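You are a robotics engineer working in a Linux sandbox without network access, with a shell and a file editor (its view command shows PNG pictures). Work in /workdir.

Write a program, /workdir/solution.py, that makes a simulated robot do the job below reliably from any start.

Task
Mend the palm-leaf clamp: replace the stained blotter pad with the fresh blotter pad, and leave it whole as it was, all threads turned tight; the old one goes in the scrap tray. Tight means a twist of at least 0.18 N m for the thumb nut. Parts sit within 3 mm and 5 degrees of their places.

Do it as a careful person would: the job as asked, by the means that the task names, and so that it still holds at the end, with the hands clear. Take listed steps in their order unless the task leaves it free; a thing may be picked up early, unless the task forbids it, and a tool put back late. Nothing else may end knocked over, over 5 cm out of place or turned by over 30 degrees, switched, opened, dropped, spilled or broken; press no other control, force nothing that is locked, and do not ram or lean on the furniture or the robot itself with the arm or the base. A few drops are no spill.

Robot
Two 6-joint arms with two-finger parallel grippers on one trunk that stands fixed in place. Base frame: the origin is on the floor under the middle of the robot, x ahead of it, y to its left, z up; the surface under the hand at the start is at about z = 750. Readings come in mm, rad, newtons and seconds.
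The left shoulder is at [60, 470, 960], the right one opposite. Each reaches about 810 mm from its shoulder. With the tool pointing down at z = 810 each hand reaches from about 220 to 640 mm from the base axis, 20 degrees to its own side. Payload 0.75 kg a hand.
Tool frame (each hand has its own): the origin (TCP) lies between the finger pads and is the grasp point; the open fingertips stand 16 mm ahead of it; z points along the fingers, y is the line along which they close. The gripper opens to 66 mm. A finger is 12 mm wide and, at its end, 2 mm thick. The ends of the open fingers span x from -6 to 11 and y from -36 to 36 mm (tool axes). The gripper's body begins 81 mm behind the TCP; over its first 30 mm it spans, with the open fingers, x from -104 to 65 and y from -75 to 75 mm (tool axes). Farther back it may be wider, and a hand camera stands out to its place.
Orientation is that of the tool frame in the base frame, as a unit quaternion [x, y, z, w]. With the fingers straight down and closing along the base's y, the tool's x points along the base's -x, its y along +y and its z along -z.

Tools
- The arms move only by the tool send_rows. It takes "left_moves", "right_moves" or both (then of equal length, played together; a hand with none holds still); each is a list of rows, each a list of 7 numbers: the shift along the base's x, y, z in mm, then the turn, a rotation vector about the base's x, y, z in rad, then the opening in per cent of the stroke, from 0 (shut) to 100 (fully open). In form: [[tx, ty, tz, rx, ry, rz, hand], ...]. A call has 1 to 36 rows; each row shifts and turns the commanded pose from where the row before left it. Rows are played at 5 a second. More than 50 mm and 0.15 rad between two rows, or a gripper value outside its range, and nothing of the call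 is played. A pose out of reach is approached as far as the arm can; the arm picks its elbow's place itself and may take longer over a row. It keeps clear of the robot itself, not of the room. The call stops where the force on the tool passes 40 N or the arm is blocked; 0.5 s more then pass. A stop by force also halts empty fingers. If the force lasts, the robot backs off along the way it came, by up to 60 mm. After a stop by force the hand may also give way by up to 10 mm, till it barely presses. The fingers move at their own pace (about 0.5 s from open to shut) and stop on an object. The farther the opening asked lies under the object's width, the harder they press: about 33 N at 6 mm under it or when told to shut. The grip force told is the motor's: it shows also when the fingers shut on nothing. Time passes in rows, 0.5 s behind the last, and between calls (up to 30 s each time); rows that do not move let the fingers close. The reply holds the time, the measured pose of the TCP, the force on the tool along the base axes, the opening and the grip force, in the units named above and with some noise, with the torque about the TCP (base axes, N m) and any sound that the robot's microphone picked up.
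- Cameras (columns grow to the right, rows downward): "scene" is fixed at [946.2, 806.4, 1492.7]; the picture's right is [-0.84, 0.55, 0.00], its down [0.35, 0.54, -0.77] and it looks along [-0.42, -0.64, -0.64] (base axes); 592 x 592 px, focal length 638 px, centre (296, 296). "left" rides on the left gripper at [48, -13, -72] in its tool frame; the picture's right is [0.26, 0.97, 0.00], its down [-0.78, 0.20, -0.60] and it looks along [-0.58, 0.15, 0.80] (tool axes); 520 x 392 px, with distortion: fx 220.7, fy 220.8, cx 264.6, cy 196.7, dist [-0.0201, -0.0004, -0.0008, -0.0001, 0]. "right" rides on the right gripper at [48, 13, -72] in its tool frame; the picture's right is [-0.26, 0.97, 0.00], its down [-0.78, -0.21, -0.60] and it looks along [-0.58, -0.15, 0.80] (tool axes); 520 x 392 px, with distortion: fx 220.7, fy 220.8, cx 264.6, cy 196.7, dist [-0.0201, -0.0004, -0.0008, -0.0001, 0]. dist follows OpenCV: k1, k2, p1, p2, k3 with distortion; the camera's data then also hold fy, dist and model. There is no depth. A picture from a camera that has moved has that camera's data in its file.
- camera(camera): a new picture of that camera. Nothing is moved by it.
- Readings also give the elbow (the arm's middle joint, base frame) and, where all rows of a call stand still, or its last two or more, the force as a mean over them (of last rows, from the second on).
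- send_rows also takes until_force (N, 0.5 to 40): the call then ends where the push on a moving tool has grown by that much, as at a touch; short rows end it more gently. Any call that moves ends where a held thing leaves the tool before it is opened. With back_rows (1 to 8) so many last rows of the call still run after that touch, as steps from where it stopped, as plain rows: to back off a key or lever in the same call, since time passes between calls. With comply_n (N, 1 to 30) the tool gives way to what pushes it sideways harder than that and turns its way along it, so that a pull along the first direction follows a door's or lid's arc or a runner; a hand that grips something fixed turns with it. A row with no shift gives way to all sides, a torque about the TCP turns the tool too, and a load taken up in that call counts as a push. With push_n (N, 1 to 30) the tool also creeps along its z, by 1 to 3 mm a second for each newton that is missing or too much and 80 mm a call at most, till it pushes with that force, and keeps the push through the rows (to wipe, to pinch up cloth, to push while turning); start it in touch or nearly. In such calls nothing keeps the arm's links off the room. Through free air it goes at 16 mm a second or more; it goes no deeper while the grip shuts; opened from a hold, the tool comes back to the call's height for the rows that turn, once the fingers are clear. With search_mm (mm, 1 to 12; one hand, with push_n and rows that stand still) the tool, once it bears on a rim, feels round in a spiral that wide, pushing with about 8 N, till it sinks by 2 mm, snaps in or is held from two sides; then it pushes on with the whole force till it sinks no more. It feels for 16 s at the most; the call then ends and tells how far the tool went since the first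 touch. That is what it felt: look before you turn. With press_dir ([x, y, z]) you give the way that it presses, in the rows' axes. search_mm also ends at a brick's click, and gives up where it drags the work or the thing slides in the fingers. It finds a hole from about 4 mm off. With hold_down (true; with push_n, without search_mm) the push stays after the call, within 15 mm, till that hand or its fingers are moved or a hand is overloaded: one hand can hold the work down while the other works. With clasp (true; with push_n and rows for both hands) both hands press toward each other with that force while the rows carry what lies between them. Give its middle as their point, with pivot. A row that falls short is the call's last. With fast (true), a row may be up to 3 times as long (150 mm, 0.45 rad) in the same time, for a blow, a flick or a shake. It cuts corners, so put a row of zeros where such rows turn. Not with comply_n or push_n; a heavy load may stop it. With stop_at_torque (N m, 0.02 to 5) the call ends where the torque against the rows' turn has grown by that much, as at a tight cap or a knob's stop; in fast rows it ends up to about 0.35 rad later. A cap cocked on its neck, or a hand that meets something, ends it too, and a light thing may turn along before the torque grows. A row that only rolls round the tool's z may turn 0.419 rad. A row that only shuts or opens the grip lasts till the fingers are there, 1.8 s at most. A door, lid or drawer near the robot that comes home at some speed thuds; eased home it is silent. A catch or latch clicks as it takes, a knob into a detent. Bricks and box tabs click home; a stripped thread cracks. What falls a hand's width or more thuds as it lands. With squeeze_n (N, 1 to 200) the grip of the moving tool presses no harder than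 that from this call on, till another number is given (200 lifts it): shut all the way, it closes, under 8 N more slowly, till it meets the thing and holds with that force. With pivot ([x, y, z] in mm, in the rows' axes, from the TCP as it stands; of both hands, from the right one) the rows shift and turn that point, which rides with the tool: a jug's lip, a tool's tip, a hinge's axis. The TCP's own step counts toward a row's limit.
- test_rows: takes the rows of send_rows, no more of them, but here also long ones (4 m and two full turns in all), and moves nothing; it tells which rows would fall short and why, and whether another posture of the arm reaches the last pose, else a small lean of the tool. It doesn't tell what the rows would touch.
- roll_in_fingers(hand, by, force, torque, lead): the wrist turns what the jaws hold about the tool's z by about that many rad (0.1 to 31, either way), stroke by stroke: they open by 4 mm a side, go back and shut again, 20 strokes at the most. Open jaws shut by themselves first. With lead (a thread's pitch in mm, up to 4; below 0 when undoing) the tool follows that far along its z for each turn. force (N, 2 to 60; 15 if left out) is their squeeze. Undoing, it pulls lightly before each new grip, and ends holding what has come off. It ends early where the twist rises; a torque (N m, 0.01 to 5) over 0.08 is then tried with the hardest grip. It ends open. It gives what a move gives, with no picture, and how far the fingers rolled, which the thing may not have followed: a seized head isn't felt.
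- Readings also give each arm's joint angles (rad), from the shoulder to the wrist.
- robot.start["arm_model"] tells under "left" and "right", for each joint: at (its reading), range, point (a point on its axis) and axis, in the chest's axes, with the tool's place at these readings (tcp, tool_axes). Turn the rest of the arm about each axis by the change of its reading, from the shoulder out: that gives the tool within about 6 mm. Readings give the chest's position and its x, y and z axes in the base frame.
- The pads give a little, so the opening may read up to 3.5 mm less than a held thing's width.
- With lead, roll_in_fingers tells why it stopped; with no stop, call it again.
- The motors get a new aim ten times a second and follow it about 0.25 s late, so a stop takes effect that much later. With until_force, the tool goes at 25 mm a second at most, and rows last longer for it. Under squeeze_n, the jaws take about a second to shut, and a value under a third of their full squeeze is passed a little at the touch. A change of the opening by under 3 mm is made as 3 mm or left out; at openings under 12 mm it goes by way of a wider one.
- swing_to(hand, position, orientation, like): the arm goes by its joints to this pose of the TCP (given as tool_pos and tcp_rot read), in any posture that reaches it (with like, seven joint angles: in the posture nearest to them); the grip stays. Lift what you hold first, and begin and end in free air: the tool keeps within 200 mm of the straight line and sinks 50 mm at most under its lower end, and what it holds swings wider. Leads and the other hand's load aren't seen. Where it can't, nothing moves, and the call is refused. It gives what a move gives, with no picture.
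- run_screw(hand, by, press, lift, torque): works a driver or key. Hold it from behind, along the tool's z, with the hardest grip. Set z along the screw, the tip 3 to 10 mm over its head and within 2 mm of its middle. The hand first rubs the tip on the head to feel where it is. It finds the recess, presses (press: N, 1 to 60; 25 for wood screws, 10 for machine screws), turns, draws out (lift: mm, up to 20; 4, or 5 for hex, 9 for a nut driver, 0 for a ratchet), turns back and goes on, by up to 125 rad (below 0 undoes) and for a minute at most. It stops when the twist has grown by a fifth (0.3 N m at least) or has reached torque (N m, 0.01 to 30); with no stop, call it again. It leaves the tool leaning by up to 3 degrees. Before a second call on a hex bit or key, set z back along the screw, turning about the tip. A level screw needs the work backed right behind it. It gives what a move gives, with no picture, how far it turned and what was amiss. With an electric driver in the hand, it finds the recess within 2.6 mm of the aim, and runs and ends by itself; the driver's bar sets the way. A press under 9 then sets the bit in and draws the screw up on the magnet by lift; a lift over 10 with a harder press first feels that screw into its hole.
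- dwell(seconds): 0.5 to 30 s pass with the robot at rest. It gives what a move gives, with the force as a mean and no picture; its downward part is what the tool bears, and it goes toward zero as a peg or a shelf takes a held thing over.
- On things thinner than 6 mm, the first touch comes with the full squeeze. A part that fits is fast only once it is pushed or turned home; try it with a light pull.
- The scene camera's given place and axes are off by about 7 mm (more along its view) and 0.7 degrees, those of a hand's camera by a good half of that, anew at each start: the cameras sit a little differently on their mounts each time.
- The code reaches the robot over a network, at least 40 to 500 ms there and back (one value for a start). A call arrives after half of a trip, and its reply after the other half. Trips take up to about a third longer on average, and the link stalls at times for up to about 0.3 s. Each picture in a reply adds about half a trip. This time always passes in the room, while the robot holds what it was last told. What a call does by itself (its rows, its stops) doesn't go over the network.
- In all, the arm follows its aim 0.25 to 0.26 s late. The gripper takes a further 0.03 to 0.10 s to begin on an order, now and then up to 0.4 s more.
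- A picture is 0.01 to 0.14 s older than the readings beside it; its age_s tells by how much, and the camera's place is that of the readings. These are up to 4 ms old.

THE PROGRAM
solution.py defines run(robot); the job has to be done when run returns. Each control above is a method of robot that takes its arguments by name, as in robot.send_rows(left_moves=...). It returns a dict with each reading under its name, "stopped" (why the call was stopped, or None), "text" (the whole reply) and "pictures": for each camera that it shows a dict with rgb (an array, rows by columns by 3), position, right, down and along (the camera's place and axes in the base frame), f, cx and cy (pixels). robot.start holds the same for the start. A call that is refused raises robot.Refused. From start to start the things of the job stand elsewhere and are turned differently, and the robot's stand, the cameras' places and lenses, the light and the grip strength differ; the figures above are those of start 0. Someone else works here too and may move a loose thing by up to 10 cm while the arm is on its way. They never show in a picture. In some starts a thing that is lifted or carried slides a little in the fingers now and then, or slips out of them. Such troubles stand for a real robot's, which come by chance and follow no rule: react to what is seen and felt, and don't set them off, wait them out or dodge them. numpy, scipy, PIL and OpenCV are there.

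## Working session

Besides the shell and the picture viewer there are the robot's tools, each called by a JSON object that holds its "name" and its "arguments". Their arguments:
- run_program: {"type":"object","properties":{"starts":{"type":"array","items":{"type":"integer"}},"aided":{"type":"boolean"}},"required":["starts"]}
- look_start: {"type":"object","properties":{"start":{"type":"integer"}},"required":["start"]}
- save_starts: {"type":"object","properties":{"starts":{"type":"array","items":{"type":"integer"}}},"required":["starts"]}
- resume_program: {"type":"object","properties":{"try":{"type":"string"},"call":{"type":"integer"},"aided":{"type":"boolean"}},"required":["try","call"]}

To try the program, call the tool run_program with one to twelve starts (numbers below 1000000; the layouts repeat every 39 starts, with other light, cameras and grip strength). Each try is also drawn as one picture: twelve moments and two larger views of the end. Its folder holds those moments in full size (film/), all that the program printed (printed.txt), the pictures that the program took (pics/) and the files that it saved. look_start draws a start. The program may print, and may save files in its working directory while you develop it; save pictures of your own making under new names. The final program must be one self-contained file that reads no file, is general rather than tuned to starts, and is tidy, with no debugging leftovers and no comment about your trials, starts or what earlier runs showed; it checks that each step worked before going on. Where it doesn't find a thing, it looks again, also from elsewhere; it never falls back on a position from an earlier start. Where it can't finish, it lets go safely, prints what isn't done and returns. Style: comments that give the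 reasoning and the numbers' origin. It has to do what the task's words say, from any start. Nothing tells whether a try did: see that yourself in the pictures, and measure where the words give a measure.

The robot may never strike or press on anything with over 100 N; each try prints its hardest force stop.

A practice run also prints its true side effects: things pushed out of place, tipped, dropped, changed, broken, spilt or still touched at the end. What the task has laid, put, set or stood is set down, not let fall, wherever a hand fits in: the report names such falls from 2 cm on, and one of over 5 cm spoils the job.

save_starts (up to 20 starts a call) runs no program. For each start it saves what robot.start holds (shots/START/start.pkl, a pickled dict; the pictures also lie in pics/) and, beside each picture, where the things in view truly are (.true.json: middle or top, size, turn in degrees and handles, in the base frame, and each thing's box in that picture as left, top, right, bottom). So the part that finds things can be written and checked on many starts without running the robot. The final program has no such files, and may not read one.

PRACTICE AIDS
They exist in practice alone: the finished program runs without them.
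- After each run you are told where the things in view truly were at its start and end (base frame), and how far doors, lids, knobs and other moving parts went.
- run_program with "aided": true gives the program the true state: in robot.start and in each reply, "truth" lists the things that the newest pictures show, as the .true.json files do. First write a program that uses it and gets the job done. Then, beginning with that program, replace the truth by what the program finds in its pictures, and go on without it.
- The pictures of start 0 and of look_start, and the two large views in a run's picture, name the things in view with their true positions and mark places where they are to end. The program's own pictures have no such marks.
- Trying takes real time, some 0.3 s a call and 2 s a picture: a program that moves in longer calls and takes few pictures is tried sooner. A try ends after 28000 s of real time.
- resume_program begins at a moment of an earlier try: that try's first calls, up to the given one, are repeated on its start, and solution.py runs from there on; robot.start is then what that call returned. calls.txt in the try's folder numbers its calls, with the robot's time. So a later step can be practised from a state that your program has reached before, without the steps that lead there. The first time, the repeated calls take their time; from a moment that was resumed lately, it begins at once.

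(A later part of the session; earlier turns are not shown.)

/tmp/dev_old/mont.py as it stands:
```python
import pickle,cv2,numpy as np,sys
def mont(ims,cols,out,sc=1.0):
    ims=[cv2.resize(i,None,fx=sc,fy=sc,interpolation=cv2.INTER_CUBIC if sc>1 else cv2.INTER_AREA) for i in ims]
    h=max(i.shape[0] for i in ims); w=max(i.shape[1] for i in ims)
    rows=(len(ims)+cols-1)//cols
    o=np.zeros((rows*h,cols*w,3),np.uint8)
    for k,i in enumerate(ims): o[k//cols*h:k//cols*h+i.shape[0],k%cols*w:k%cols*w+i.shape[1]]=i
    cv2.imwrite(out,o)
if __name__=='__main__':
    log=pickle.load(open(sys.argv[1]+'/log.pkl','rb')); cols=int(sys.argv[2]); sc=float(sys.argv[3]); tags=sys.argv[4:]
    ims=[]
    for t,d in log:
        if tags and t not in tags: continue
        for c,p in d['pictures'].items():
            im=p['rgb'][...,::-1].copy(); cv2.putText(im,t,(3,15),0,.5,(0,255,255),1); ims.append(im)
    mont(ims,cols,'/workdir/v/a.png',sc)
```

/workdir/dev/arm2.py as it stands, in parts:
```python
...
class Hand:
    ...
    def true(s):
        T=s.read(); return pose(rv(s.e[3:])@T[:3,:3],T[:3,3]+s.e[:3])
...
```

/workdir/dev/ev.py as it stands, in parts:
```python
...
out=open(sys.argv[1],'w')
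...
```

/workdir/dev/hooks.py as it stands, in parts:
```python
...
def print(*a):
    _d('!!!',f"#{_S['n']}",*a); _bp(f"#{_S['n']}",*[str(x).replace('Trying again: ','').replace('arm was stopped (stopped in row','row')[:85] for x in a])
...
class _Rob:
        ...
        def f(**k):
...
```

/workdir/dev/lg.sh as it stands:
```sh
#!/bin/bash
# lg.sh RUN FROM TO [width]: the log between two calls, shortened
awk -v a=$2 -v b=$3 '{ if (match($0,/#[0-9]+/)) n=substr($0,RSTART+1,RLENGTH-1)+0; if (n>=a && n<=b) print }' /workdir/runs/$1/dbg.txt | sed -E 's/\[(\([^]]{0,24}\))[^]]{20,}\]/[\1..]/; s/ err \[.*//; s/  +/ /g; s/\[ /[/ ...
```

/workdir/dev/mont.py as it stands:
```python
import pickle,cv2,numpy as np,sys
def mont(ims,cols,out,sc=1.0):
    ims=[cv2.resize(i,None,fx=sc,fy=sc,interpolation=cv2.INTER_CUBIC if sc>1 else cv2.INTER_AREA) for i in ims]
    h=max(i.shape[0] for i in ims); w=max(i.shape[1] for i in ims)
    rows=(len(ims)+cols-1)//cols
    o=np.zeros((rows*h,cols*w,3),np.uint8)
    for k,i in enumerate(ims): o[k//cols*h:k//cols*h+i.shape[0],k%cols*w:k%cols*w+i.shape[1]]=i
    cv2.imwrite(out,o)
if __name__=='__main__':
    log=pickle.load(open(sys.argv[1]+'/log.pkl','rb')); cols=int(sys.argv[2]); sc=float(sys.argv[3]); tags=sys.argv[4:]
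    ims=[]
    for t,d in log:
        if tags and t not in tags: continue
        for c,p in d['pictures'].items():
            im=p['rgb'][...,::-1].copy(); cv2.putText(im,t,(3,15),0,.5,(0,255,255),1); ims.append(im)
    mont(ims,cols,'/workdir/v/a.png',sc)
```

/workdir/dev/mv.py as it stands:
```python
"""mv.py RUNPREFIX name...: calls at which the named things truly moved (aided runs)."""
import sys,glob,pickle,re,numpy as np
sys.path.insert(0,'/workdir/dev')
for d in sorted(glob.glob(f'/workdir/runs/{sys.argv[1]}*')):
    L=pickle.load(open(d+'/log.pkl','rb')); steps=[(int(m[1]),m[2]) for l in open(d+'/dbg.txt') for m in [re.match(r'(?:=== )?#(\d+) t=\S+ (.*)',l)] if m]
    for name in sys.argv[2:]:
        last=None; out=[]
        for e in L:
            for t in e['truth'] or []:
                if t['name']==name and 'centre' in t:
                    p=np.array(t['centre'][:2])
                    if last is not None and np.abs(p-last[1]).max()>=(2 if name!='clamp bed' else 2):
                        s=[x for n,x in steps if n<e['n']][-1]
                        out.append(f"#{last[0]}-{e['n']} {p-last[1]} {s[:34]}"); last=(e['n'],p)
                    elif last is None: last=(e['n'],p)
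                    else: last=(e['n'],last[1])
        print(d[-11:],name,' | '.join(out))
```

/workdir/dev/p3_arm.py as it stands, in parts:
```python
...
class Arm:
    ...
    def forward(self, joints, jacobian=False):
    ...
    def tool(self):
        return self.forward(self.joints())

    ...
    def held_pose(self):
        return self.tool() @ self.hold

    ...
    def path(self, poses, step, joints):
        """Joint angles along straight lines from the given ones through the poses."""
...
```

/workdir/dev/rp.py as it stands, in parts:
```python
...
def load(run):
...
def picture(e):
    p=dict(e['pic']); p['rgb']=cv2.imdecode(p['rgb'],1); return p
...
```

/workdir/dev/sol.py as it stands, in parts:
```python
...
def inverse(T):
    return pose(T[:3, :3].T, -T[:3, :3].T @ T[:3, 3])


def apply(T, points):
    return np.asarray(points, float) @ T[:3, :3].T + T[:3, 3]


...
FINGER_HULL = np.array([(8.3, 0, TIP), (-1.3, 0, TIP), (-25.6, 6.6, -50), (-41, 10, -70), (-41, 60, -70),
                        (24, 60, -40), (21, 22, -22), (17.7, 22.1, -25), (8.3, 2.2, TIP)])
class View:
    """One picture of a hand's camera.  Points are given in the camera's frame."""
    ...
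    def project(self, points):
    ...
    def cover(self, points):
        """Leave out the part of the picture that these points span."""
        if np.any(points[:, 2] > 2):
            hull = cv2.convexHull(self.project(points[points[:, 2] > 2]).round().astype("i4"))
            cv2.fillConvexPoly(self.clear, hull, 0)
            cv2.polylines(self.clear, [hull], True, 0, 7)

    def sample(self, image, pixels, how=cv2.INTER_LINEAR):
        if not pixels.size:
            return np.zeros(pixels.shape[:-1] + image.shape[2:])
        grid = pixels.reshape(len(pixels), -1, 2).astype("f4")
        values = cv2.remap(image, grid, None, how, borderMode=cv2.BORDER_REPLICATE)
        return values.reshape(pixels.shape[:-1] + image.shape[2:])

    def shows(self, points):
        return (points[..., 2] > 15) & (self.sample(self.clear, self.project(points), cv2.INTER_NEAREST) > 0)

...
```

```bash
cd /workdir; dev/lg.sh 030_start40 626 642 170; dev/lg.sh 030_start40 768 790 150
```

```text
 #626 hold right nut [(1.0, 0)] OK gap 27.0 moved [0. 0.8 -0. ] [-0. -0. 0.] at [349.9 149.5 826. ] tilt [-0.2 -0.3] true [350.0, 151.0, 825.0] 178.0 0
 #627 move l [457. 51. 885.] miss [0.4 0.4 -0.9] [0.3 -0. -0.2] F [0.6, -1.1, 2.9] r 582
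 #628 hold right nut [(1.0, 0)] OK gap 27.0 moved [0.1 -0.4 -0.6] [0.2 -0. -0. ] at [458.3 51.3 869.9] tilt [0.1 -0.3] true [458.0, 51.0, 869.0] -93.0 0
 #629 down l [457. 51. 871.] miss [-0.5 0.9 -1. ] [0.3 0.2 -0.2] F [-2.5, 3.1, -0.8] r 579
 #630 down l [457. 51. 871.] miss [-0.6 -0.2 -0.2] [-0.3 0.1 -0. ] F [-0.7, -0.2, -0.3] r 579
 #631 down* l [457. 51. 862.] miss [0.6 0.2 2.9] [0.2 -0. 0.1] F [1.3, -1.8, 5.8] r 578
 #632 sweep [0.1 -0.5 2.8] [0.2 -0.2 0.4] F [-12.8, 12.3, 1.5] Mz 0.05 gap 27.0
 #633 move* l [458. 51. 868.] miss [-0.2 0.1 -2.9] [0.2 0.2 -0. ] F [-0.1, 0.0, -5.0] r 579
 #634 move* l [458. 51. 870.] miss [-3.1 0.5 -4.1] [0.7 0.6 -0.3] F [-5.0, 4.1, -15.1] r 579
 #635 move* l [458. 51. 865.] miss [-2.9 0.1 0.4] [0.3 0.3 -0.3] F [8.6, -10.2, 2.0] r 578
 pull False [-3.1 0.2 0.5] grip 33.0
 #638 sweep [1.4 0.9 1.1] [0.1 -0. -0. ] F [-9.8, 11.5, -0.5] Mz 0.0 gap 49.9
 #639 see l right nut [(0.98, 0)] OK [455.2 51.1 842.3] 89.9 true [456.0, 51.0, 850.0] 177.0 0
 #640 down l [454. 51. 865.] miss [-0.6 -1.2 1. ] [-0. 0.1 0.1] F [1.8, -2.6, 1.2] r 576
 #641 see l right nut [(1.0, 0)] OK [455.4 51.3 842.4] 89.9 true [456.0, 51.0, 850.0] 177.0 0
 #642 down l [455. 51. 865.] miss [0.4 0.1 -1.1] [0.1 -0.1 0.1] F [-1.2, 0.7, -0.4] r 576
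 #768 move l [458. 146. 911.] miss [0.7 0.9 0.4] [0.1 -0.2 0.1] F [10.8, -9.8, -0.4] r 536
 #769 see l clamp [(1.0, 0)] OK [454. 115.3 750. ] 88.5 true [456.0, 118.0, 797.0] -91.0 0
 #770 move l [452. 50. 910.] miss [-0.5 1.4 -0.6] [0.2 -0. 0.1] F [-11.5, 11.7, -1.2] r 590
 #771 see l right nut [(1.0, 0)] OK [453.8 53.4 837.3] 88.5 true [455.0, 53.0, 845.0] 135.0 0
 #772 down l [454. 53. 865.] miss [0.4 0.6 -0.7] [0. -0.1 0. ] F [4.6, -4.5, 0.9] r 579
 #773 see l right nut [(1.0, 0)] OK [454.3 53.2 837.5] 88.5 true [455.0, 53.0, 845.0] 135.0 0
 #774 down l [454. 53. 860.] miss [-0.1 -0.4 3.4] [-0.1 -0.1 0.2] F [-10.1, 9.7, -0.4] r 579
 #775 see l right nut [(1.0, 0)] OK [454.3 53.1 837.7] 88.5 true [455.0, 53.0, 845.0] 135.0 0
 #776 down l [454. 53. 860.] miss [-0.5 -0.5 -1.2] [0. 0.1 0. ] F [1.3, -1.9, -0.3] r 579
 #777 see l right nut [(0.97, 0)] OK [454.4 53.2 837.5] 88.5 true [455.0, 53.0, 845.0] 135.0 0
 #778 grip right nut gap 27.0 force 33.3 moved [0. 0.3 -0.1]
 slide [6.38 -1.17 -0. ]
 #779 move* l [456. 53. 858.] miss [-2.4 0.4 0. ] [0.2 0.3 0. ] F [-12.1, 12.2, 0.2] r 581
 #780 move* l [459. 52. 858.] miss [-4.6 0.7 -0.1] [0.5 0.7 -0.1] F [-15.2, 16.7, 2.1] r 583
 #781 move* l [461. 52. 858.] miss [-6.9 1.2 -0.1] [0.8 1. -0.2] F [-21.0, 19.4, 3.7] r 585
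 #782 move* l [463. 51. 858.] miss [-4.7 1.5 1. ] [0.9 0.9 -0.3] F [-20.7, 20.5, 5.9] r 587
 #783 move* l [465. 50. 858.] miss [-2.4 2.6 2. ] [0.9 0.8 -0.3] F [-19.9, 19.8, 5.4] r 589
 slid [9.43 -0.64 2.04]
 #786 move l [459. 55. 904.] miss [-0.4 0.4 -3.3] [0.2 0.1 -0.3] F [3.3, -4.6, -4.4] r 595
 #788 move l [458. 146. 911.] miss [0.6 0.5 -0. ] [-0.2 0.2 0.2] F [10.3, -9.8, -0.7] r 536
 #789 see l clamp [(1.0, 0)] OK [454.4 114.4 750. ] 88.5 true [456.0, 117.0, 797.0] -91.0 0
 #790 move l [452. 49. 910.] miss [-0.4 0.6 -1.2] [0.2 -0.1 0. ] F [-7.0, 7.1, 0.1] r 590
```

```bash
cd /workdir; ls runs/030_start76 runs/030_start76/film; python dev/mv.py 027 'clamp bed' 2>/dev/null | cut -c1-300; python dev/mv.py 025 'clamp bed' 2>/dev/null| cut -c1-300; cat runs/030_start76/printed.txt | tail -5
```

```text
runs/030_start76:
calls.txt
ck_0.pkl
ck_108.pkl
ck_134.pkl
ck_279.pkl
ck_295.pkl
ck_313.pkl
ck_329.pkl
ck_368.pkl
ck_37.pkl
ck_440.pkl
ck_470.pkl
ck_503.pkl
ck_535.pkl
ck_631.pkl
ck_640.pkl
ck_818.pkl
dbg.txt
film
film.png
lag.pkl
log.pkl
map.png
pics
printed.txt
solution.py

runs/030_start76/film:
00_0s.png
01_56s.png
02_109s.png
03_154s.png
04_240s.png
05_371s.png
06_575s.png
07_755s.png
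08_934s.png
09_1092s.png
10_1351s.png
11_1601s.png
/027_start0 clamp bed #486-495 [-2.  2.] take_nut ['left', 'left nut'] | #586-597 [-3.  0.] take_nut ['left', 'right nut'] | #675-681 [-1.  2.] tighten ['left', 'right nut']
/027_start1 clamp bed #520-530 [-2.  0.] take_nut ['left', 'left nut'] | #642-655 [-2.  0.] take_nut ['left', 'right nut']
027_start11 clamp bed #579-591 [-3.  0.] take_nut ['left', 'left nut'] | #686-696 [-2.  0.] take_nut ['left', 'right nut']
027_start12 clamp bed #448-457 [-2.  0.] take_nut ['left', 'left nut'] | #556-565 [-3. -1.] take_nut ['right', 'right nut']
027_start14 clamp bed 
027_start22 clamp bed #619-628 [-2.  0.] take_nut ['right', 'right nut']
027_start29 clamp bed #437-446 [-2.  1.] take_nut ['left', 'left nut'] | #539-550 [-2.  0.] take_nut ['left', 'right nut']
027_start30 clamp bed #167-172 [-1.  2.] unscrew ['left', 'right nut'] | #485-494 [-3.  1.] take_nut ['left', 'left nut'] | #636-643 [-1.  2.] tighten ['left', 'right nut']
/027_start4 clamp bed #121-126 [-2.  1.] unscrew ['left', 'right nut'] | #147-152 [-2.  0.] unscrew ['left', 'right nut'] | #186-191 [-2.  1.] unscrew ['left', 'right nut'] | #468-478 [-3.  1.] take_nut ['left', 'left nut'] | #612-621 [-3.  0.] take_nut ['left', 'right nut']
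/027_start9 clamp bed #585-597 [-2.  1.] take_nut ['left', 'left nut'] | #697-708 [-4.  0.] take_nut ['left', 'right nut']
/025_start0 clamp bed 
/025_start1 clamp bed 
025_start11 clamp bed 
025_start14 clamp bed 
025_start16 clamp bed #72-77 [0. 2.] unscrew ['left', 'left nut'] | #551-561 [-3.  0.] take_nut ['left', 'left nut'] | #664-673 [-2.  0.] take_nut ['right', 'right nut'] | #693-700 [ 0. -2.] tighten ['right', 'right nut'] | #713-720 [-3. -2.] tighten ['right', 'right nut'] | #738-745 [ 0. -2.] tight
/025_start2 clamp bed #646-655 [-3.  0.] take_nut ['left', 'right nut'] | #777-784 [-1.  2.] tighten ['left', 'right nut']
025_start22 clamp bed 
025_start30 clamp bed #127-131 [-2.  1.] unscrew ['left', 'right nut'] | #170-175 [-2.  0.] unscrew ['left', 'right nut'] | #578-580 [-49.   4.] take_plate ['left', 'board']
#108 the left row 12 (left hand): the held thing left the tool; the commanded pose is now 
#640 the right nut isn't where it was.
END 1600.5
```

```bash
cd /workdir; ls start0 start0/pics shots/0 shots/0/pics; python -c "
import json;d=json.load(open('shots/0/pics/000_scene.true.json'));
import pprint;pprint.pprint(d,width=220,compact=True)" | cut -c1-260 | head -70
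```

```text
shots/0:
pics
start.pkl

shots/0/pics:
000_left.json
000_left.png
000_left.true.json
000_right.json
000_right.png
000_right.true.json
000_scene.json
000_scene.png
000_scene.true.json

start0:
pics

start0/pics:
000_left.json
000_left.png
000_right.json
000_right.png
000_scene.json
000_scene.png
{'things': [{'box': [278, 246, 379, 323], 'centre': [410.0, 65.0, 770.0], 'foot_top_z': [765.0, 775.0], 'name': 'blotter pad', 'size': [250.0, 50.0, 10.0], 'tilt': 0, 'yaw': -90.0},
            {'box': [277, 239, 380, 319], 'centre': [410.0, 65.0, 781.0], 'foot_top_z': [775.0, 788.0], 'name': 'dark leaf bundle', 'size': [250.0, 50.0, 13.0], 'tilt': 0, 'yaw': -90.0},
            {'box': [186, 201, 264, 272], 'centre': [494.0, -174.0, 755.0], 'foot_top_z': [750.0, 760.0], 'name': 'fresh blotter pad', 'size': [250.0, 50.0, 10.0], 'tilt': 0, 'yaw': -91.0},
            {'box': [277, 229, 381, 308], 'centre': [410.0, 65.0, 804.0], 'foot_top_z': [798.0, 811.0], 'name': 'pale leaf bundle', 'size': [250.0, 50.0, 13.0], 'tilt': 0, 'yaw': -90.0},
            {'box': [277, 226, 382, 302], 'centre': [410.0, 65.0, 816.0], 'foot_top_z': [811.0, 821.0], 'name': 'blotter pad', 'size': [250.0, 50.0, 10.0], 'tilt': 0, 'yaw': -90.0},
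            {'box': [276, 210, 383, 298], 'centre': [410.0, 65.0, 829.0], 'foot_top_z': [821.0, 837.0], 'name': 'clamp board', 'size': [250.0, 54.0, 16.0], 'tilt': 0, 'yaw': -90.0},
            {'box': [340, 253, 357, 269], 'centre': [410.0, 130.0, 845.0], 'foot_top_z': [837.0, 853.0], 'name': 'thumb nut', 'size': [28.0, 28.0, 16.0], 'tilt': 0, 'yaw': -90.0},
            {'box': [298, 217, 314, 231], 'centre': [410.0, 0.0, 845.0], 'foot_top_z': [837.0, 853.0], 'name': 'thumb nut', 'size': [28.0, 28.0, 16.0], 'tilt': 0, 'yaw': -90.0},
            {'box': [277, 235, 380, 313], 'centre': [410.0, 65.0, 793.0], 'foot_top_z': [788.0, 798.0], 'name': 'stained blotter pad', 'size': [250.0, 50.0, 10.0], 'tilt': 0, 'yaw': -90.0},
            {'name': 'scrap', 'size': [284.0, 94.0], 'top': [380.0, -275.0, 754.0], 'yaw': -90.0},
            {'box': [268, 243, 390, 337], 'centre': [410.0, 65.0, 797.0], 'foot_top_z': [750.0, 843.0], 'name': 'clamp bed', 'size': [290.0, 70.0, 93.0], 'tilt': 0, 'yaw': -90.0},
            {'box': [330, 217, 592, 592], 'centre': [428.0, 453.0, 883.0], 'foot_top_z': [750.0, 1015.0], 'name': 'leaflet', 'size': [420.0, 193.0, 265.0], 'tilt': 0, 'yaw': -91.0},
            {'box': [199, 158, 298, 235], 'centre': [380.0, -275.0, 761.0], 'foot_top_z': [750.0, 772.0], 'name': 'scrap tray', 'size': [290.0, 100.0, 22.0], 'tilt': 0, 'yaw': -90.0},
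            {'box': [112, 182, 226, 338], 'centre': [680.0, -12.0, 853.0], 'foot_top_z': [750.0, 956.0], 'name': 'fanned book', 'size': [192.0, 142.0, 206.0], 'tilt': 0, 'yaw': -71.0},
            {'box': [126, 328, 268, 442], 'centre': [718.0, 175.0, 765.0], 'foot_top_z': [750.0, 780.0], 'name': 'toppled book', 'size': [135.0, 195.0, 30.0], 'tilt': 0, 'yaw': -174.0}],
 'time_s': 0.0}
```

View /workdir/runs/030_start76/film.png

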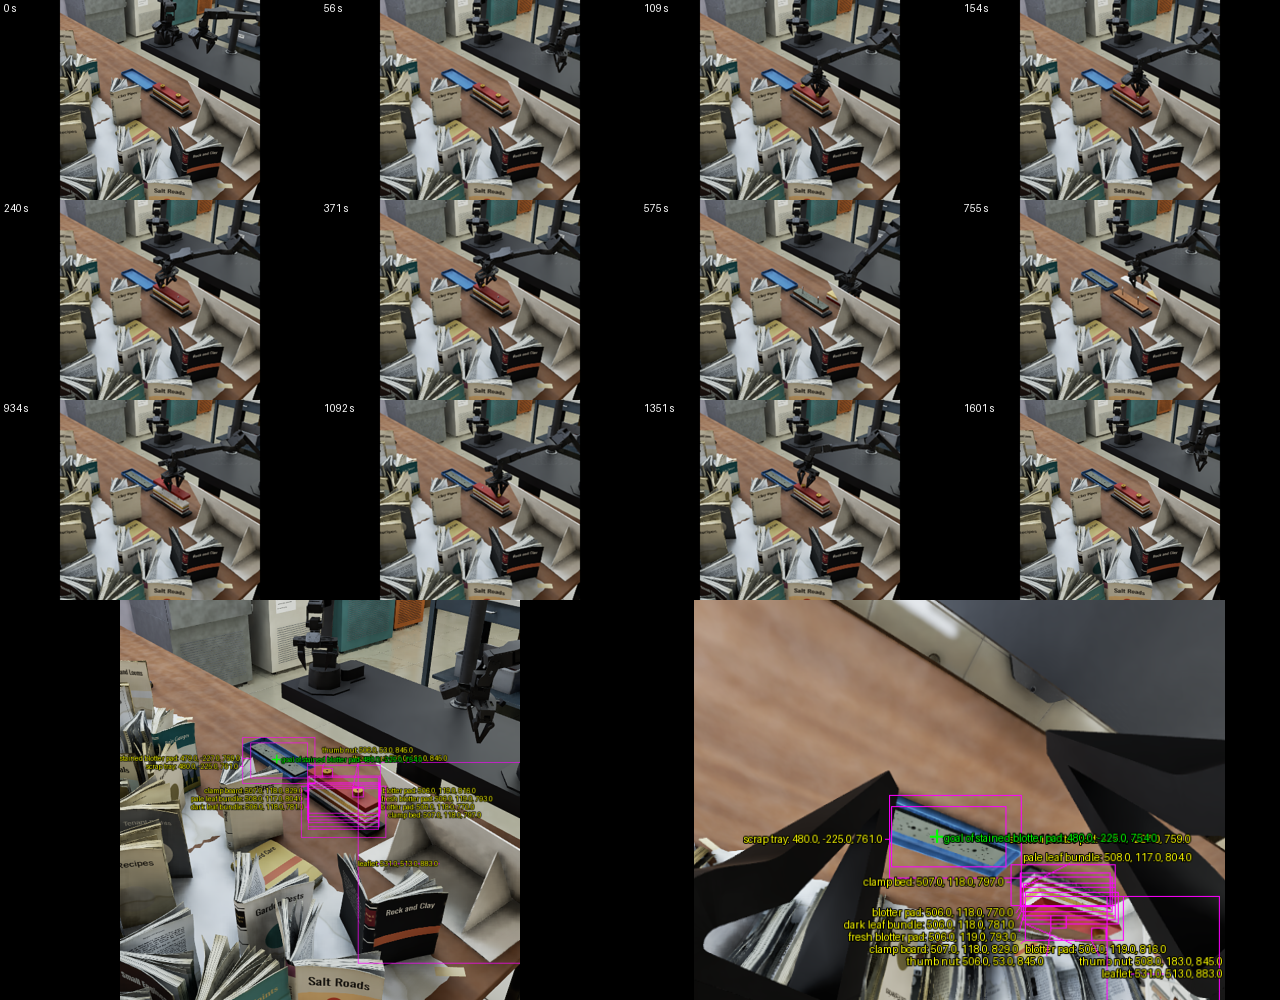

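```bash
cd /workdir
rm -rf bak10; mkdir bak10; cp dev/p[1-4]_*.py dev/hooks.py bak10/
cat > dev/t8.py <<'E'
"""list nut sightings with truth tilt"""
import sys; sys.path.insert(0,'/workdir/dev')
from rp import *
import collections
for d in sorted(sum((glob.glob('/workdir/runs/'+a+'*') for a in sys.argv[1:]),[])):
    run=d.split('/')[-1]; out=[]
    try: L=pickle.load(open(d+'/log.pkl','rb'))
    except Exception: continue
    for e in L:
        arm,thing=pickle.loads(e['state'])
        if not isinstance(thing,Nut): continue
        P=e.get('pose') if e['kind']=='locate' else arm.held_pose()
        tr=[t for t in e['truth'] or [] if t['name']=='thumb nut' and 'centre' in t]
        if not tr or P is None: continue
        t=min(tr,key=lambda t:np.linalg.norm(P[:3,3]-t['centre']))
        if t['tilt']>25 and np.linalg.norm(P[:3,3]-t['centre'])<120: out.append(f"{e['n']}{e['kind'][0]}:{t['tilt']}/{np.degrees(np.arccos(P[2,2])):.0f}{'' if e.get('ok',1) else 'F'}")
    if out: print(run,' '.join(out))
E
python dev/t8.py 027 028 029 030 2>&1 | cut -c1-900; cat dev/crop.py
```

```text
028_start10 236h:179/1 238h:165/0 245h:171/0 251h:172/0 257h:172/0 263h:172/0 270h:172/0
028_start19 118l:35/0
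029_start41 718l:90/0F 722l:90/95 724l:90/91 727l:90/92 729l:90/92 732h:90/92
030_start71 219h:180/178 221h:103/104
030_start89 122l:90/88 126l:90/90 131l:90/90 133l:90/91 135l:90/92 138h:90/92 765h:179/0 767h:179/1 779h:180/1 786h:180/1 790h:178/0 797l:180/0 805l:180/0 808l:180/0 810l:180/0 813h:180/0 815h:179/0 819h:179/0 862h:179/178 864h:103/104 892l:90/89 896l:90/89 899l:90/88 901l:90/88 903l:90/90 905l:90/89 907l:90/89 910h:90/89
"""crop.py cols zoom half RUN:n,n ... : crops of logged pictures round tilted nuts"""
import sys,glob,pickle,cv2,numpy as np
sys.path.insert(0,'/workdir/dev')
from mont import mont
def where(e):
    p=e['pic']; out=[]
    for t in e['truth'] or []:
        if 'nut' in t['name'] and t.get('tilt',0)>10:
            d=np.array(t['centre'])-p['position']; v=np.array([p['right'],p['down'],p['along']])@d
            out.append((int(p['cx']+p['f']*v[0]/v[2]),int(p['cy']+p['f']*v[1]/v[2]),int(np.linalg.norm(d)),t['tilt']))
    return out
def load(run): return {e['n']:e for e in pickle.load(open(sorted(glob.glob(f'/workdir/runs/{run}*/log.pkl'))[0],'rb'))}
if __name__=='__main__':
  ims=[]
  for spec in sys.argv[4:]:
    run,n=spec.split(':'); log=load(run)
    for k in n.split(','):
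        e=log[int(k)]; im=cv2.imdecode(e['pic']['rgb'],1)[...,::-1].copy(); h=int(sys.argv[3]); z=float(sys.argv[2])
        for cx,cy,d,tilt in where(e):
            p=cv2.copyMakeBorder(im,h+99,h+99,h+99,h+99,0); cx+=99; cy+=99
            c=cv2.resize(p[cy:cy+2*h,cx:cx+2*h],None,fx=z,fy=z,interpolation=cv2.INTER_CUBIC); cv2.putText(c,f"{run[9:]} {k} {tilt} d{d}",(3,16),0,.5,(0,255,255),1); ims.append(c)
  mont(ims,int(sys.argv[1]),'/workdir/v/a.png',1)
```

```bash
cd /workdir; python dev/crop.py 6 2 52 028_start10:238,251 030_start71:201,203,205,219 030_start89:765,767,779,786,797,805,808,810,813,815,862; dev/lg.sh 030_start89 745 800 130 | grep -av -E 'move|sweep' | head -50
```

```text
 #748 see l left nut [(1.0, 0)] OK [516. 227.9 837.7] 89.2 
=== #750 t=1479.5 STEP screw the right nut tight
#750 t=1479.5 start_thread ['left', 'right nut']
#750 t=1479.5 sight_posts ['left']
 #752 see l clamp [(0.95, 0)] OK [515.8 163. 750. ] 89.3 
 posts [0.7 0. 0. ] [515.9 163.7] 89.27
 #754 see l clamp [(0.93, 0)] OK [515.7 162.9 750. ] 89.4 
 posts [0.7 0.1 0. ] [515.6 163.6] 89.36
 #756 see l clamp [(0.98, 0)] OK [515.4 162.5 750. ] 89.4 
 posts [0.9 -0.1 0. ] [515.5 163.4] 89.36
#756 t=1491.8 take_nut ['left', 'right nut']
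 #758 see l right nut [(0.9, 1)] OK [355.1 252.9 745.3] -6.9 
 #759 down l [355. 254. 774.] miss [-0.1 1.4 -0. ] [0.2 -0.2 0. ] F [1.8, -1.3, 0.9] r 353
 #760 see l right nut [(0.8, 1)] OK [355.2 251.9 744.7] -6.9 
 #761 down l [355. 253. 767.] miss [-0.5 -0.4 0.7] [-0.2 0.2 -0.2] F [-0.1, 0.0, 4.3] r 354
 #762 see l right nut [(0.83, 1)] OK [355.7 251.9 744.7] -6.9 
 #768 down l [513. 98. 874.] miss [-0.8 1.2 1.5] [-0.2 0.2 0.1] F [-4.8, 4.7, -0.4] r 582
 #769 down l [513. 98. 874.] miss [-0.1 -1.7 -3.4] [0.1 -0.2 -0.1] F [-8.2, 7.2, -3.1] r 582
 #770 down l [513. 98. 874.] miss [-0.1 -1. -2.6] [-0.2 -0.2 -0. ] F [6.7, -4.7, 1.1] r 582
 #771 down l [513. 98. 874.] miss [0.2 -0.8 2.7] [-0.2 -0. 0.1] F [-12.2, 11.6, -1.4] r 582
 #772 down l [513. 98. 874.] miss [1.3 -1.3 -2.1] [-0. -0. 0.1] F [7.7, -5.4, 1.0] r 582
 #773 down* l [513. 98. 865.] miss [-1. 1.2 -3.3] [0.2 0.2 0.1] F [10.0, -8.0, 0.2] r 580
 pull True [0.1 0. 6.1] grip 28.4
 #780 down l [513. 98. 874.] miss [0.8 -0.1 -1.3] [-0. -0. 0.2] F [6.9, -6.3, 1.5] r 582
 #781 down* l [513. 98. 865.] miss [-0.7 0.1 0.2] [-0. 0.1 -0.2] F [5.5, -3.5, 0.5] r 581
 pull True [-0.5 0.2 6. ] grip 27.9
!!! #786 Trying again: the right nut isn't made out in the fingers.
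#788 t=1566.3 set_down ['left']
 #791 down l [315. 325. 787.] miss [-0.4 0.4 -0.5] [0.2 0.2 0. ] F [-2.3, 0.4, -1.3] r 286
 #792 down* l [315. 325. 773.] miss [0.7 -0.5 0.8] [-0.1 -0.3 -0.2] F [2.5, -1.0, 0.9] r 285
 #797 see l right nut [(0.88, 1)] OK [315.1 324.4 745. ] -6.6 true [309.0, 326.0, 758.0] -22.0 180
#797 t=1586.3 start_thread ['left', 'right nut']
#797 t=1586.3 sight_posts ['left']
 #799 see l clamp [(0.96, 0)] OK [515.3 162.3 750. ] 89.3 true [510.0, 165.0, 797.0] -90.0 0
 posts [0.8 -0.1 0. ] [515.4 163.1] 89.3
```

View /workdir/v/a.png

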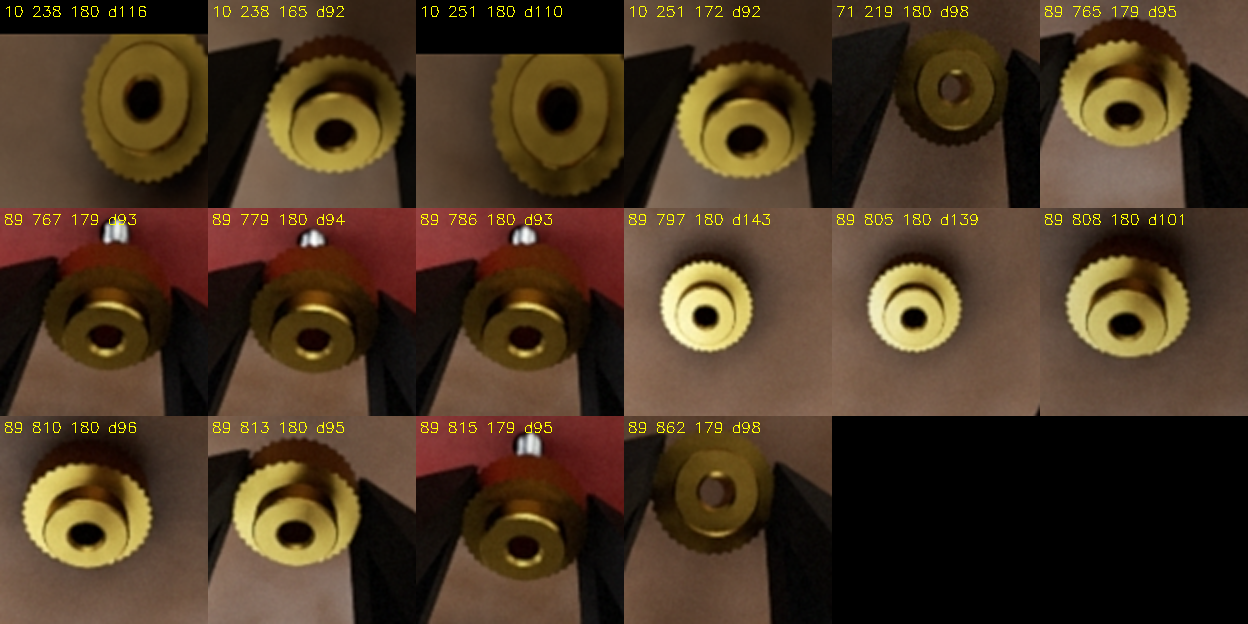

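```bash
cd /workdir; dev/lg.sh 030_start89 118 175 150 | grep -av -E 'move|sweep|down' | head -40; cat > dev/t9.py <<'E'
"""cache close nut sightings: crop-free record for quick feature tests"""
import sys; sys.path.insert(0,'/workdir/dev')
from rp import *
out=[]
for d in sorted(sum((glob.glob('/workdir/runs/'+a+'*') for a in sys.argv[1:]),[])):
    run=d.split('/')[-1]
    try: L=pickle.load(open(d+'/log.pkl','rb'))
    except Exception: continue
    for e in L:
        arm,thing=pickle.loads(e['state'])
        if not isinstance(thing,Nut): continue
        if e['kind']=='locate':
            if not e['ok']: continue
            P=e['pose']; T=inverse(arm.forward(e['joints']+arm.error)@arm.mount)@P
        else:
            T=inverse(arm.mount)@e['hold']; P=arm.tool()@e['hold']
        if P[2,2]<.9: continue
        tr=[t for t in e['truth'] or [] if t['name']=='thumb nut' and 'centre' in t]
        if not tr: continue
        t=min(tr,key=lambda t:np.linalg.norm(P[:3,3]-t['centre']))
        if np.linalg.norm(P[:3,3]-t['centre'])>40: continue
        if P[2,3]>800 and e['kind']=='locate' and e['n']%5: continue
        out.append(dict(run=run,n=e['n'],kind=e['kind'],T=T,tilt=t['tilt'],pic=e['pic'],gap=e['gap'],mount=arm.mount,z=P[2,3]))
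pickle.dump(out,open('/workdir/v/nuts.pkl','wb')); print(len(out))
E
python dev/t9.py 028 029 030; ls -la v/nuts.pkl
```

```text
!!! #118 Trying again: the left arm was stopped (stopped in row 6 (left hand): the held thing left the tool; the commanded pose is now the measured on
#121 t=216.8 find_again ['left nut']
 #122 see l left nut askew [(0.92, 0), (0.9, 31)] OK [500.5 233.6 850.9] 81.3 true [489.0, 232.0, 850.0] -98.0 90
 TRUTH
#122 t=216.8 stand_up ['left nut']
#122 t=216.8 take_nut ['left', 'left nut']
 #126 see l left nut askew [(0.99, 0)] OK [502.5 233.1 850.1] 80.4 true [489.0, 232.0, 850.0] -98.0 90
 #131 see l left nut askew [(0.94, 15), (0.89, 1)] OK [502.9 232.2 850.6] 80.7 true [489.0, 232.0, 850.0] -98.0 90
 #133 see l left nut askew [(0.95, 0)] OK [502.3 232.1 850.9] 80.3 true [489.0, 232.0, 850.0] -98.0 90
 #135 see l left nut askew [(0.96, 0)] OK [502.7 232.5 850.9] 81.1 true [489.0, 232.0, 850.0] -98.0 90
 #147 see l left nut askew [(1.0, 0)] OK [370.2 160.6 752.8] -0.9 true [367.0, 162.0, 758.0] 157.0 0
 #148 see l left nut askew [(1.0, 2), (1.0, 0)] OK [371.1 162.7 750.9] -0.9 true [367.0, 162.0, 758.0] 157.0 0
#148 t=274.2 take_nut ['left', 'left nut']
 #150 see l left nut askew [(0.92, 0)] OK [370.7 163.2 751.5] -0.9 true [367.0, 162.0, 758.0] 157.0 0
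 #153 see l left nut askew [(1.0, 0)] OK [370.9 162.7 751.4] -0.9 true [367.0, 162.0, 758.0] 157.0 0
 #155 see l left nut askew [(0.98, 0)] OK [370.7 162.4 751.5] -0.9 true [367.0, 162.0, 758.0] 157.0 0
 #167 see l left nut askew [(0.98, 0)] OK [315.1 323.8 749.8] -0.9 true [311.0, 323.0, 758.0] 158.0 0
 #168 see l left nut askew [(0.98, 5), (0.98, 0)] OK [315.2 323.8 749.8] -0.9 true [311.0, 323.0, 758.0] 158.0 0
=== #168 t=312.8 STEP take the right nut off
#168 t=312.8 unscrew ['left', 'right nut']
 #170 see l right nut [(1.0, 0)] OK [514.8 101.3 838.3] 89.1 true [510.0, 100.0, 845.0] -90.0 0
 #173 see l right nut [(1.0, 0)] OK [514.5 100.8 837.9] 89.1 true [510.0, 100.0, 845.0] -90.0 0
 #175 see l right nut [(1.0, 0)] OK [514.6 100.8 837.7] 89.1 true [510.0, 100.0, 845.0] -90.0 0
1132
-rw-r--r-- 1 agent agent 315542247 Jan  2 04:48 v/nuts.pkl
```

```bash
cd /workdir; python - <<'E'
import pickle,sys,numpy as np
sys.path.insert(0,'dev')
from rp import *
L=load('030_start89'); last=None
for e in L:
    s=[(t['centre'],t['tilt']) for t in e['truth'] or [] if t['name']=='thumb nut' and 'centre' in t and t['centre'][2]<830]
    if s and s!=last and 290<e['n']<770: print(e['n'],s)
    last=s or last
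E
grep -a '!!!' runs/030_start89/dbg.txt | cut -c1-140
cat > dev/t10.py <<'E'
import sys; sys.path.insert(0,'/workdir/dev')
from rp import *
D=pickle.load(open('/workdir/v/nuts.pkl','rb')); R=[]
for d in D:
    view=View(picture(d),None,d['gap']); T=d['T']
    for side in (-1, 1): view.cover(apply(inverse(d['mount']), (FINGER_HULL + (0, view.gap / 2, 0)) * (1, side, 1)))
    g=np.arange(-11,11.1,.5); x,y=np.meshgrid(g,g); r=np.hypot(x,y)
    pts=apply(T,np.dstack([x,y,np.full_like(x,16)])); ok=view.shows(pts)&(r>5)&(r<11)
    v=view.sample(view.logs[2].astype('f4'),view.project(pts))
    gr=np.hypot(*np.gradient(v))/.5
    lap=np.abs(cv2.Laplacian(cv2.GaussianBlur(v,(0,0),1),cv2.CV_32F))/.25
    if ok.sum()<300: continue
    R.append((d['tilt'],np.linalg.norm(T[:3,3]),np.percentile(gr[ok],90),np.percentile(lap[ok],90),np.percentile(lap[ok],70),d['run'],d['n'],d['kind'][0]))
pickle.dump(R,open('/workdir/v/f.pkl','wb'))
for r in R:
    if r[0]>150: print('DOWN',np.round(r[:5],3),r[5:])
U=[r for r in R if r[0]<15]
for lo,hi in((0,115),(115,160),(160,400)):
  for k in (2,3,4):
    S=sorted([r for r in U if lo<r[1]<hi],key=lambda r:-r[k]); print(lo,k,len(S),np.round(np.median([r[k] for r in S]),3),[(round(float(r[k]),3),r[5][1:3]+r[5][9:],r[6],r[7]) for r in S[:6]])
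E
python dev/t10.py
```

```text
342 [([311.0, 323.0, 758.0], 0), ([296.0, 273.0, 785.0], 0)]
349 [([311.0, 323.0, 758.0], 0), ([301.0, 273.0, 758.0], 0)]
607 [([313.0, 322.0, 790.0], 0), ([301.0, 273.0, 758.0], 0)]
765 [([348.0, 256.0, 795.0], 179)]
!!! #118 Trying again: the left arm was stopped (stopped in row 6 (left hand): the held thing left the tool; the commanded pose is now the m
!!! #608 Trying again: the left arm was stopped (stopped in row 7 (left hand): the held thing left the tool; the commanded pose is now the m
!!! #618 Trying again: the left nut has moved to where the hand has no room.
!!! #623 Trying again: the left nut has moved to where the hand has no room.
!!! #786 Trying again: the right nut isn't made out in the fingers.
!!! #815 Trying again: the right nut isn't made out in the fingers.
!!! #846 Trying again: the left arm was stopped (stopped in row 5 (left hand): the held thing left the tool; the commanded pose is now the m
!!! #872 Trying again: the right nut isn't where it was.
!!! #888 Trying again: the left arm was stopped (stopped in row 4 (left hand): the held thing left the tool; the commanded pose is now the m
DOWN [179.   100.9    0.63   0.7    0.26] ('028_start10', 236, 'h')
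DOWN [165.    98.3    0.92   0.73   0.43] ('028_start10', 238, 'h')
DOWN [171.    98.09   0.98   0.78   0.43] ('028_start10', 245, 'h')
DOWN [172.    97.74   0.98   0.81   0.47] ('028_start10', 251, 'h')
DOWN [172.    97.76   0.98   0.8    0.44] ('028_start10', 257, 'h')
DOWN [172.    98.03   0.95   0.78   0.43] ('028_start10', 263, 'h')
DOWN [172.    98.67   0.98   0.78   0.44] ('028_start10', 270, 'h')
DOWN [179.   109.3    0.96   0.76   0.45] ('030_start89', 765, 'h')
DOWN [179.   111.44   0.76   0.78   0.38] ('030_start89', 767, 'h')
DOWN [180.   110.84   0.74   0.73   0.35] ('030_start89', 779, 'h')
DOWN [180.   110.84   0.76   0.76   0.36] ('030_start89', 786, 'h')
DOWN [178.   109.88   1.     0.78   0.47] ('030_start89', 790, 'h')
DOWN [180.   157.05   0.64   0.48   0.24] ('030_start89', 797, 'l')
DOWN [180.   153.14   0.7    0.54   0.27] ('030_start89', 805, 'l')
DOWN [180.   114.13   0.94   0.69   0.4 ] ('030_start89', 808, 'l')
DOWN [180.   108.92   0.95   0.73   0.41] ('030_start89', 810, 'l')
DOWN [180.   108.99   1.03   0.8    0.47] ('030_start89', 813, 'h')
DOWN [179.   108.99   0.76   0.77   0.35] ('030_start89', 815, 'h')
DOWN [179.   108.95   1.     0.77   0.47] ('030_start89', 819, 'h')
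0 2 775 0.056 [(0.222, '2961', 455, 'h'), (0.218, '2961', 117, 'h'), (0.213, '2961', 450, 'l'), (0.208, '2961', 452, 'l'), (0.184, '3076', 653, 'l'), (0.171, '3076', 545, 'l')]
0 3 775 0.04 [(0.151, '2961', 452, 'l'), (0.147, '2961', 455, 'h'), (0.142, '2961', 115, 'h'), (0.138, '2961', 117, 'h'), (0.134, '2961', 457, 'h'), (0.134, '2940', 109, 'h')]
0 4 775 0.023 [(0.09, '2961', 115, 'h'), (0.081, '2961', 457, 'h'), (0.078, '2961', 117, 'h'), (0.073, '2961', 455, 'h'), (0.073, '2961', 540, 'l'), (0.072, '2961', 535, 'l')]
115 2 250 0.039 [(0.345, '2950', 40, 'l'), (0.161, '3071', 236, 'l'), (0.139, '3089', 965, 'l'), (0.138, '3071', 242, 'l'), (0.13, '3071', 245, 'h'), (0.12, '3071', 291, 'h')]
115 3 250 0.024 [(0.343, '2950', 40, 'l'), (0.103, '2822', 155, 'l'), (0.102, '2822', 145, 'l'), (0.101, '3071', 108, 'h'), (0.099, '2961', 604, 'h'), (0.098, '2961', 196, 'h')]
115 4 250 0.013 [(0.093, '2950', 40, 'l'), (0.064, '3071', 108, 'h'), (0.064, '2961', 196, 'h'), (0.063, '2822', 145, 'l'), (0.063, '2822', 155, 'l'), (0.062, '2961', 604, 'h')]
160 2 87 0.025 [(0.124, '2816', 256, 'l'), (0.117, '2816', 267, 'l'), (0.108, '2816', 286, 'l'), (0.101, '2816', 321, 'l'), (0.099, '2816', 356, 'l'), (0.099, '2816', 343, 'l')]
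160 3 87 0.025 [(0.091, '2816', 256, 'l'), (0.073, '2816', 267, 'l'), (0.072, '2961', 203, 'l'), (0.071, '2822', 356, 'l'), (0.069, '2961', 594, 'l'), (0.068, '2822', 367, 'l')]
160 4 87 0.014 [(0.045, '2961', 594, 'l'), (0.044, '2961', 203, 'l'), (0.043, '2816', 256, 'l'), (0.041, '2816', 267, 'l'), (0.041, '2822', 356, 'l'), (0.039, '2822', 367, 'l')]
```

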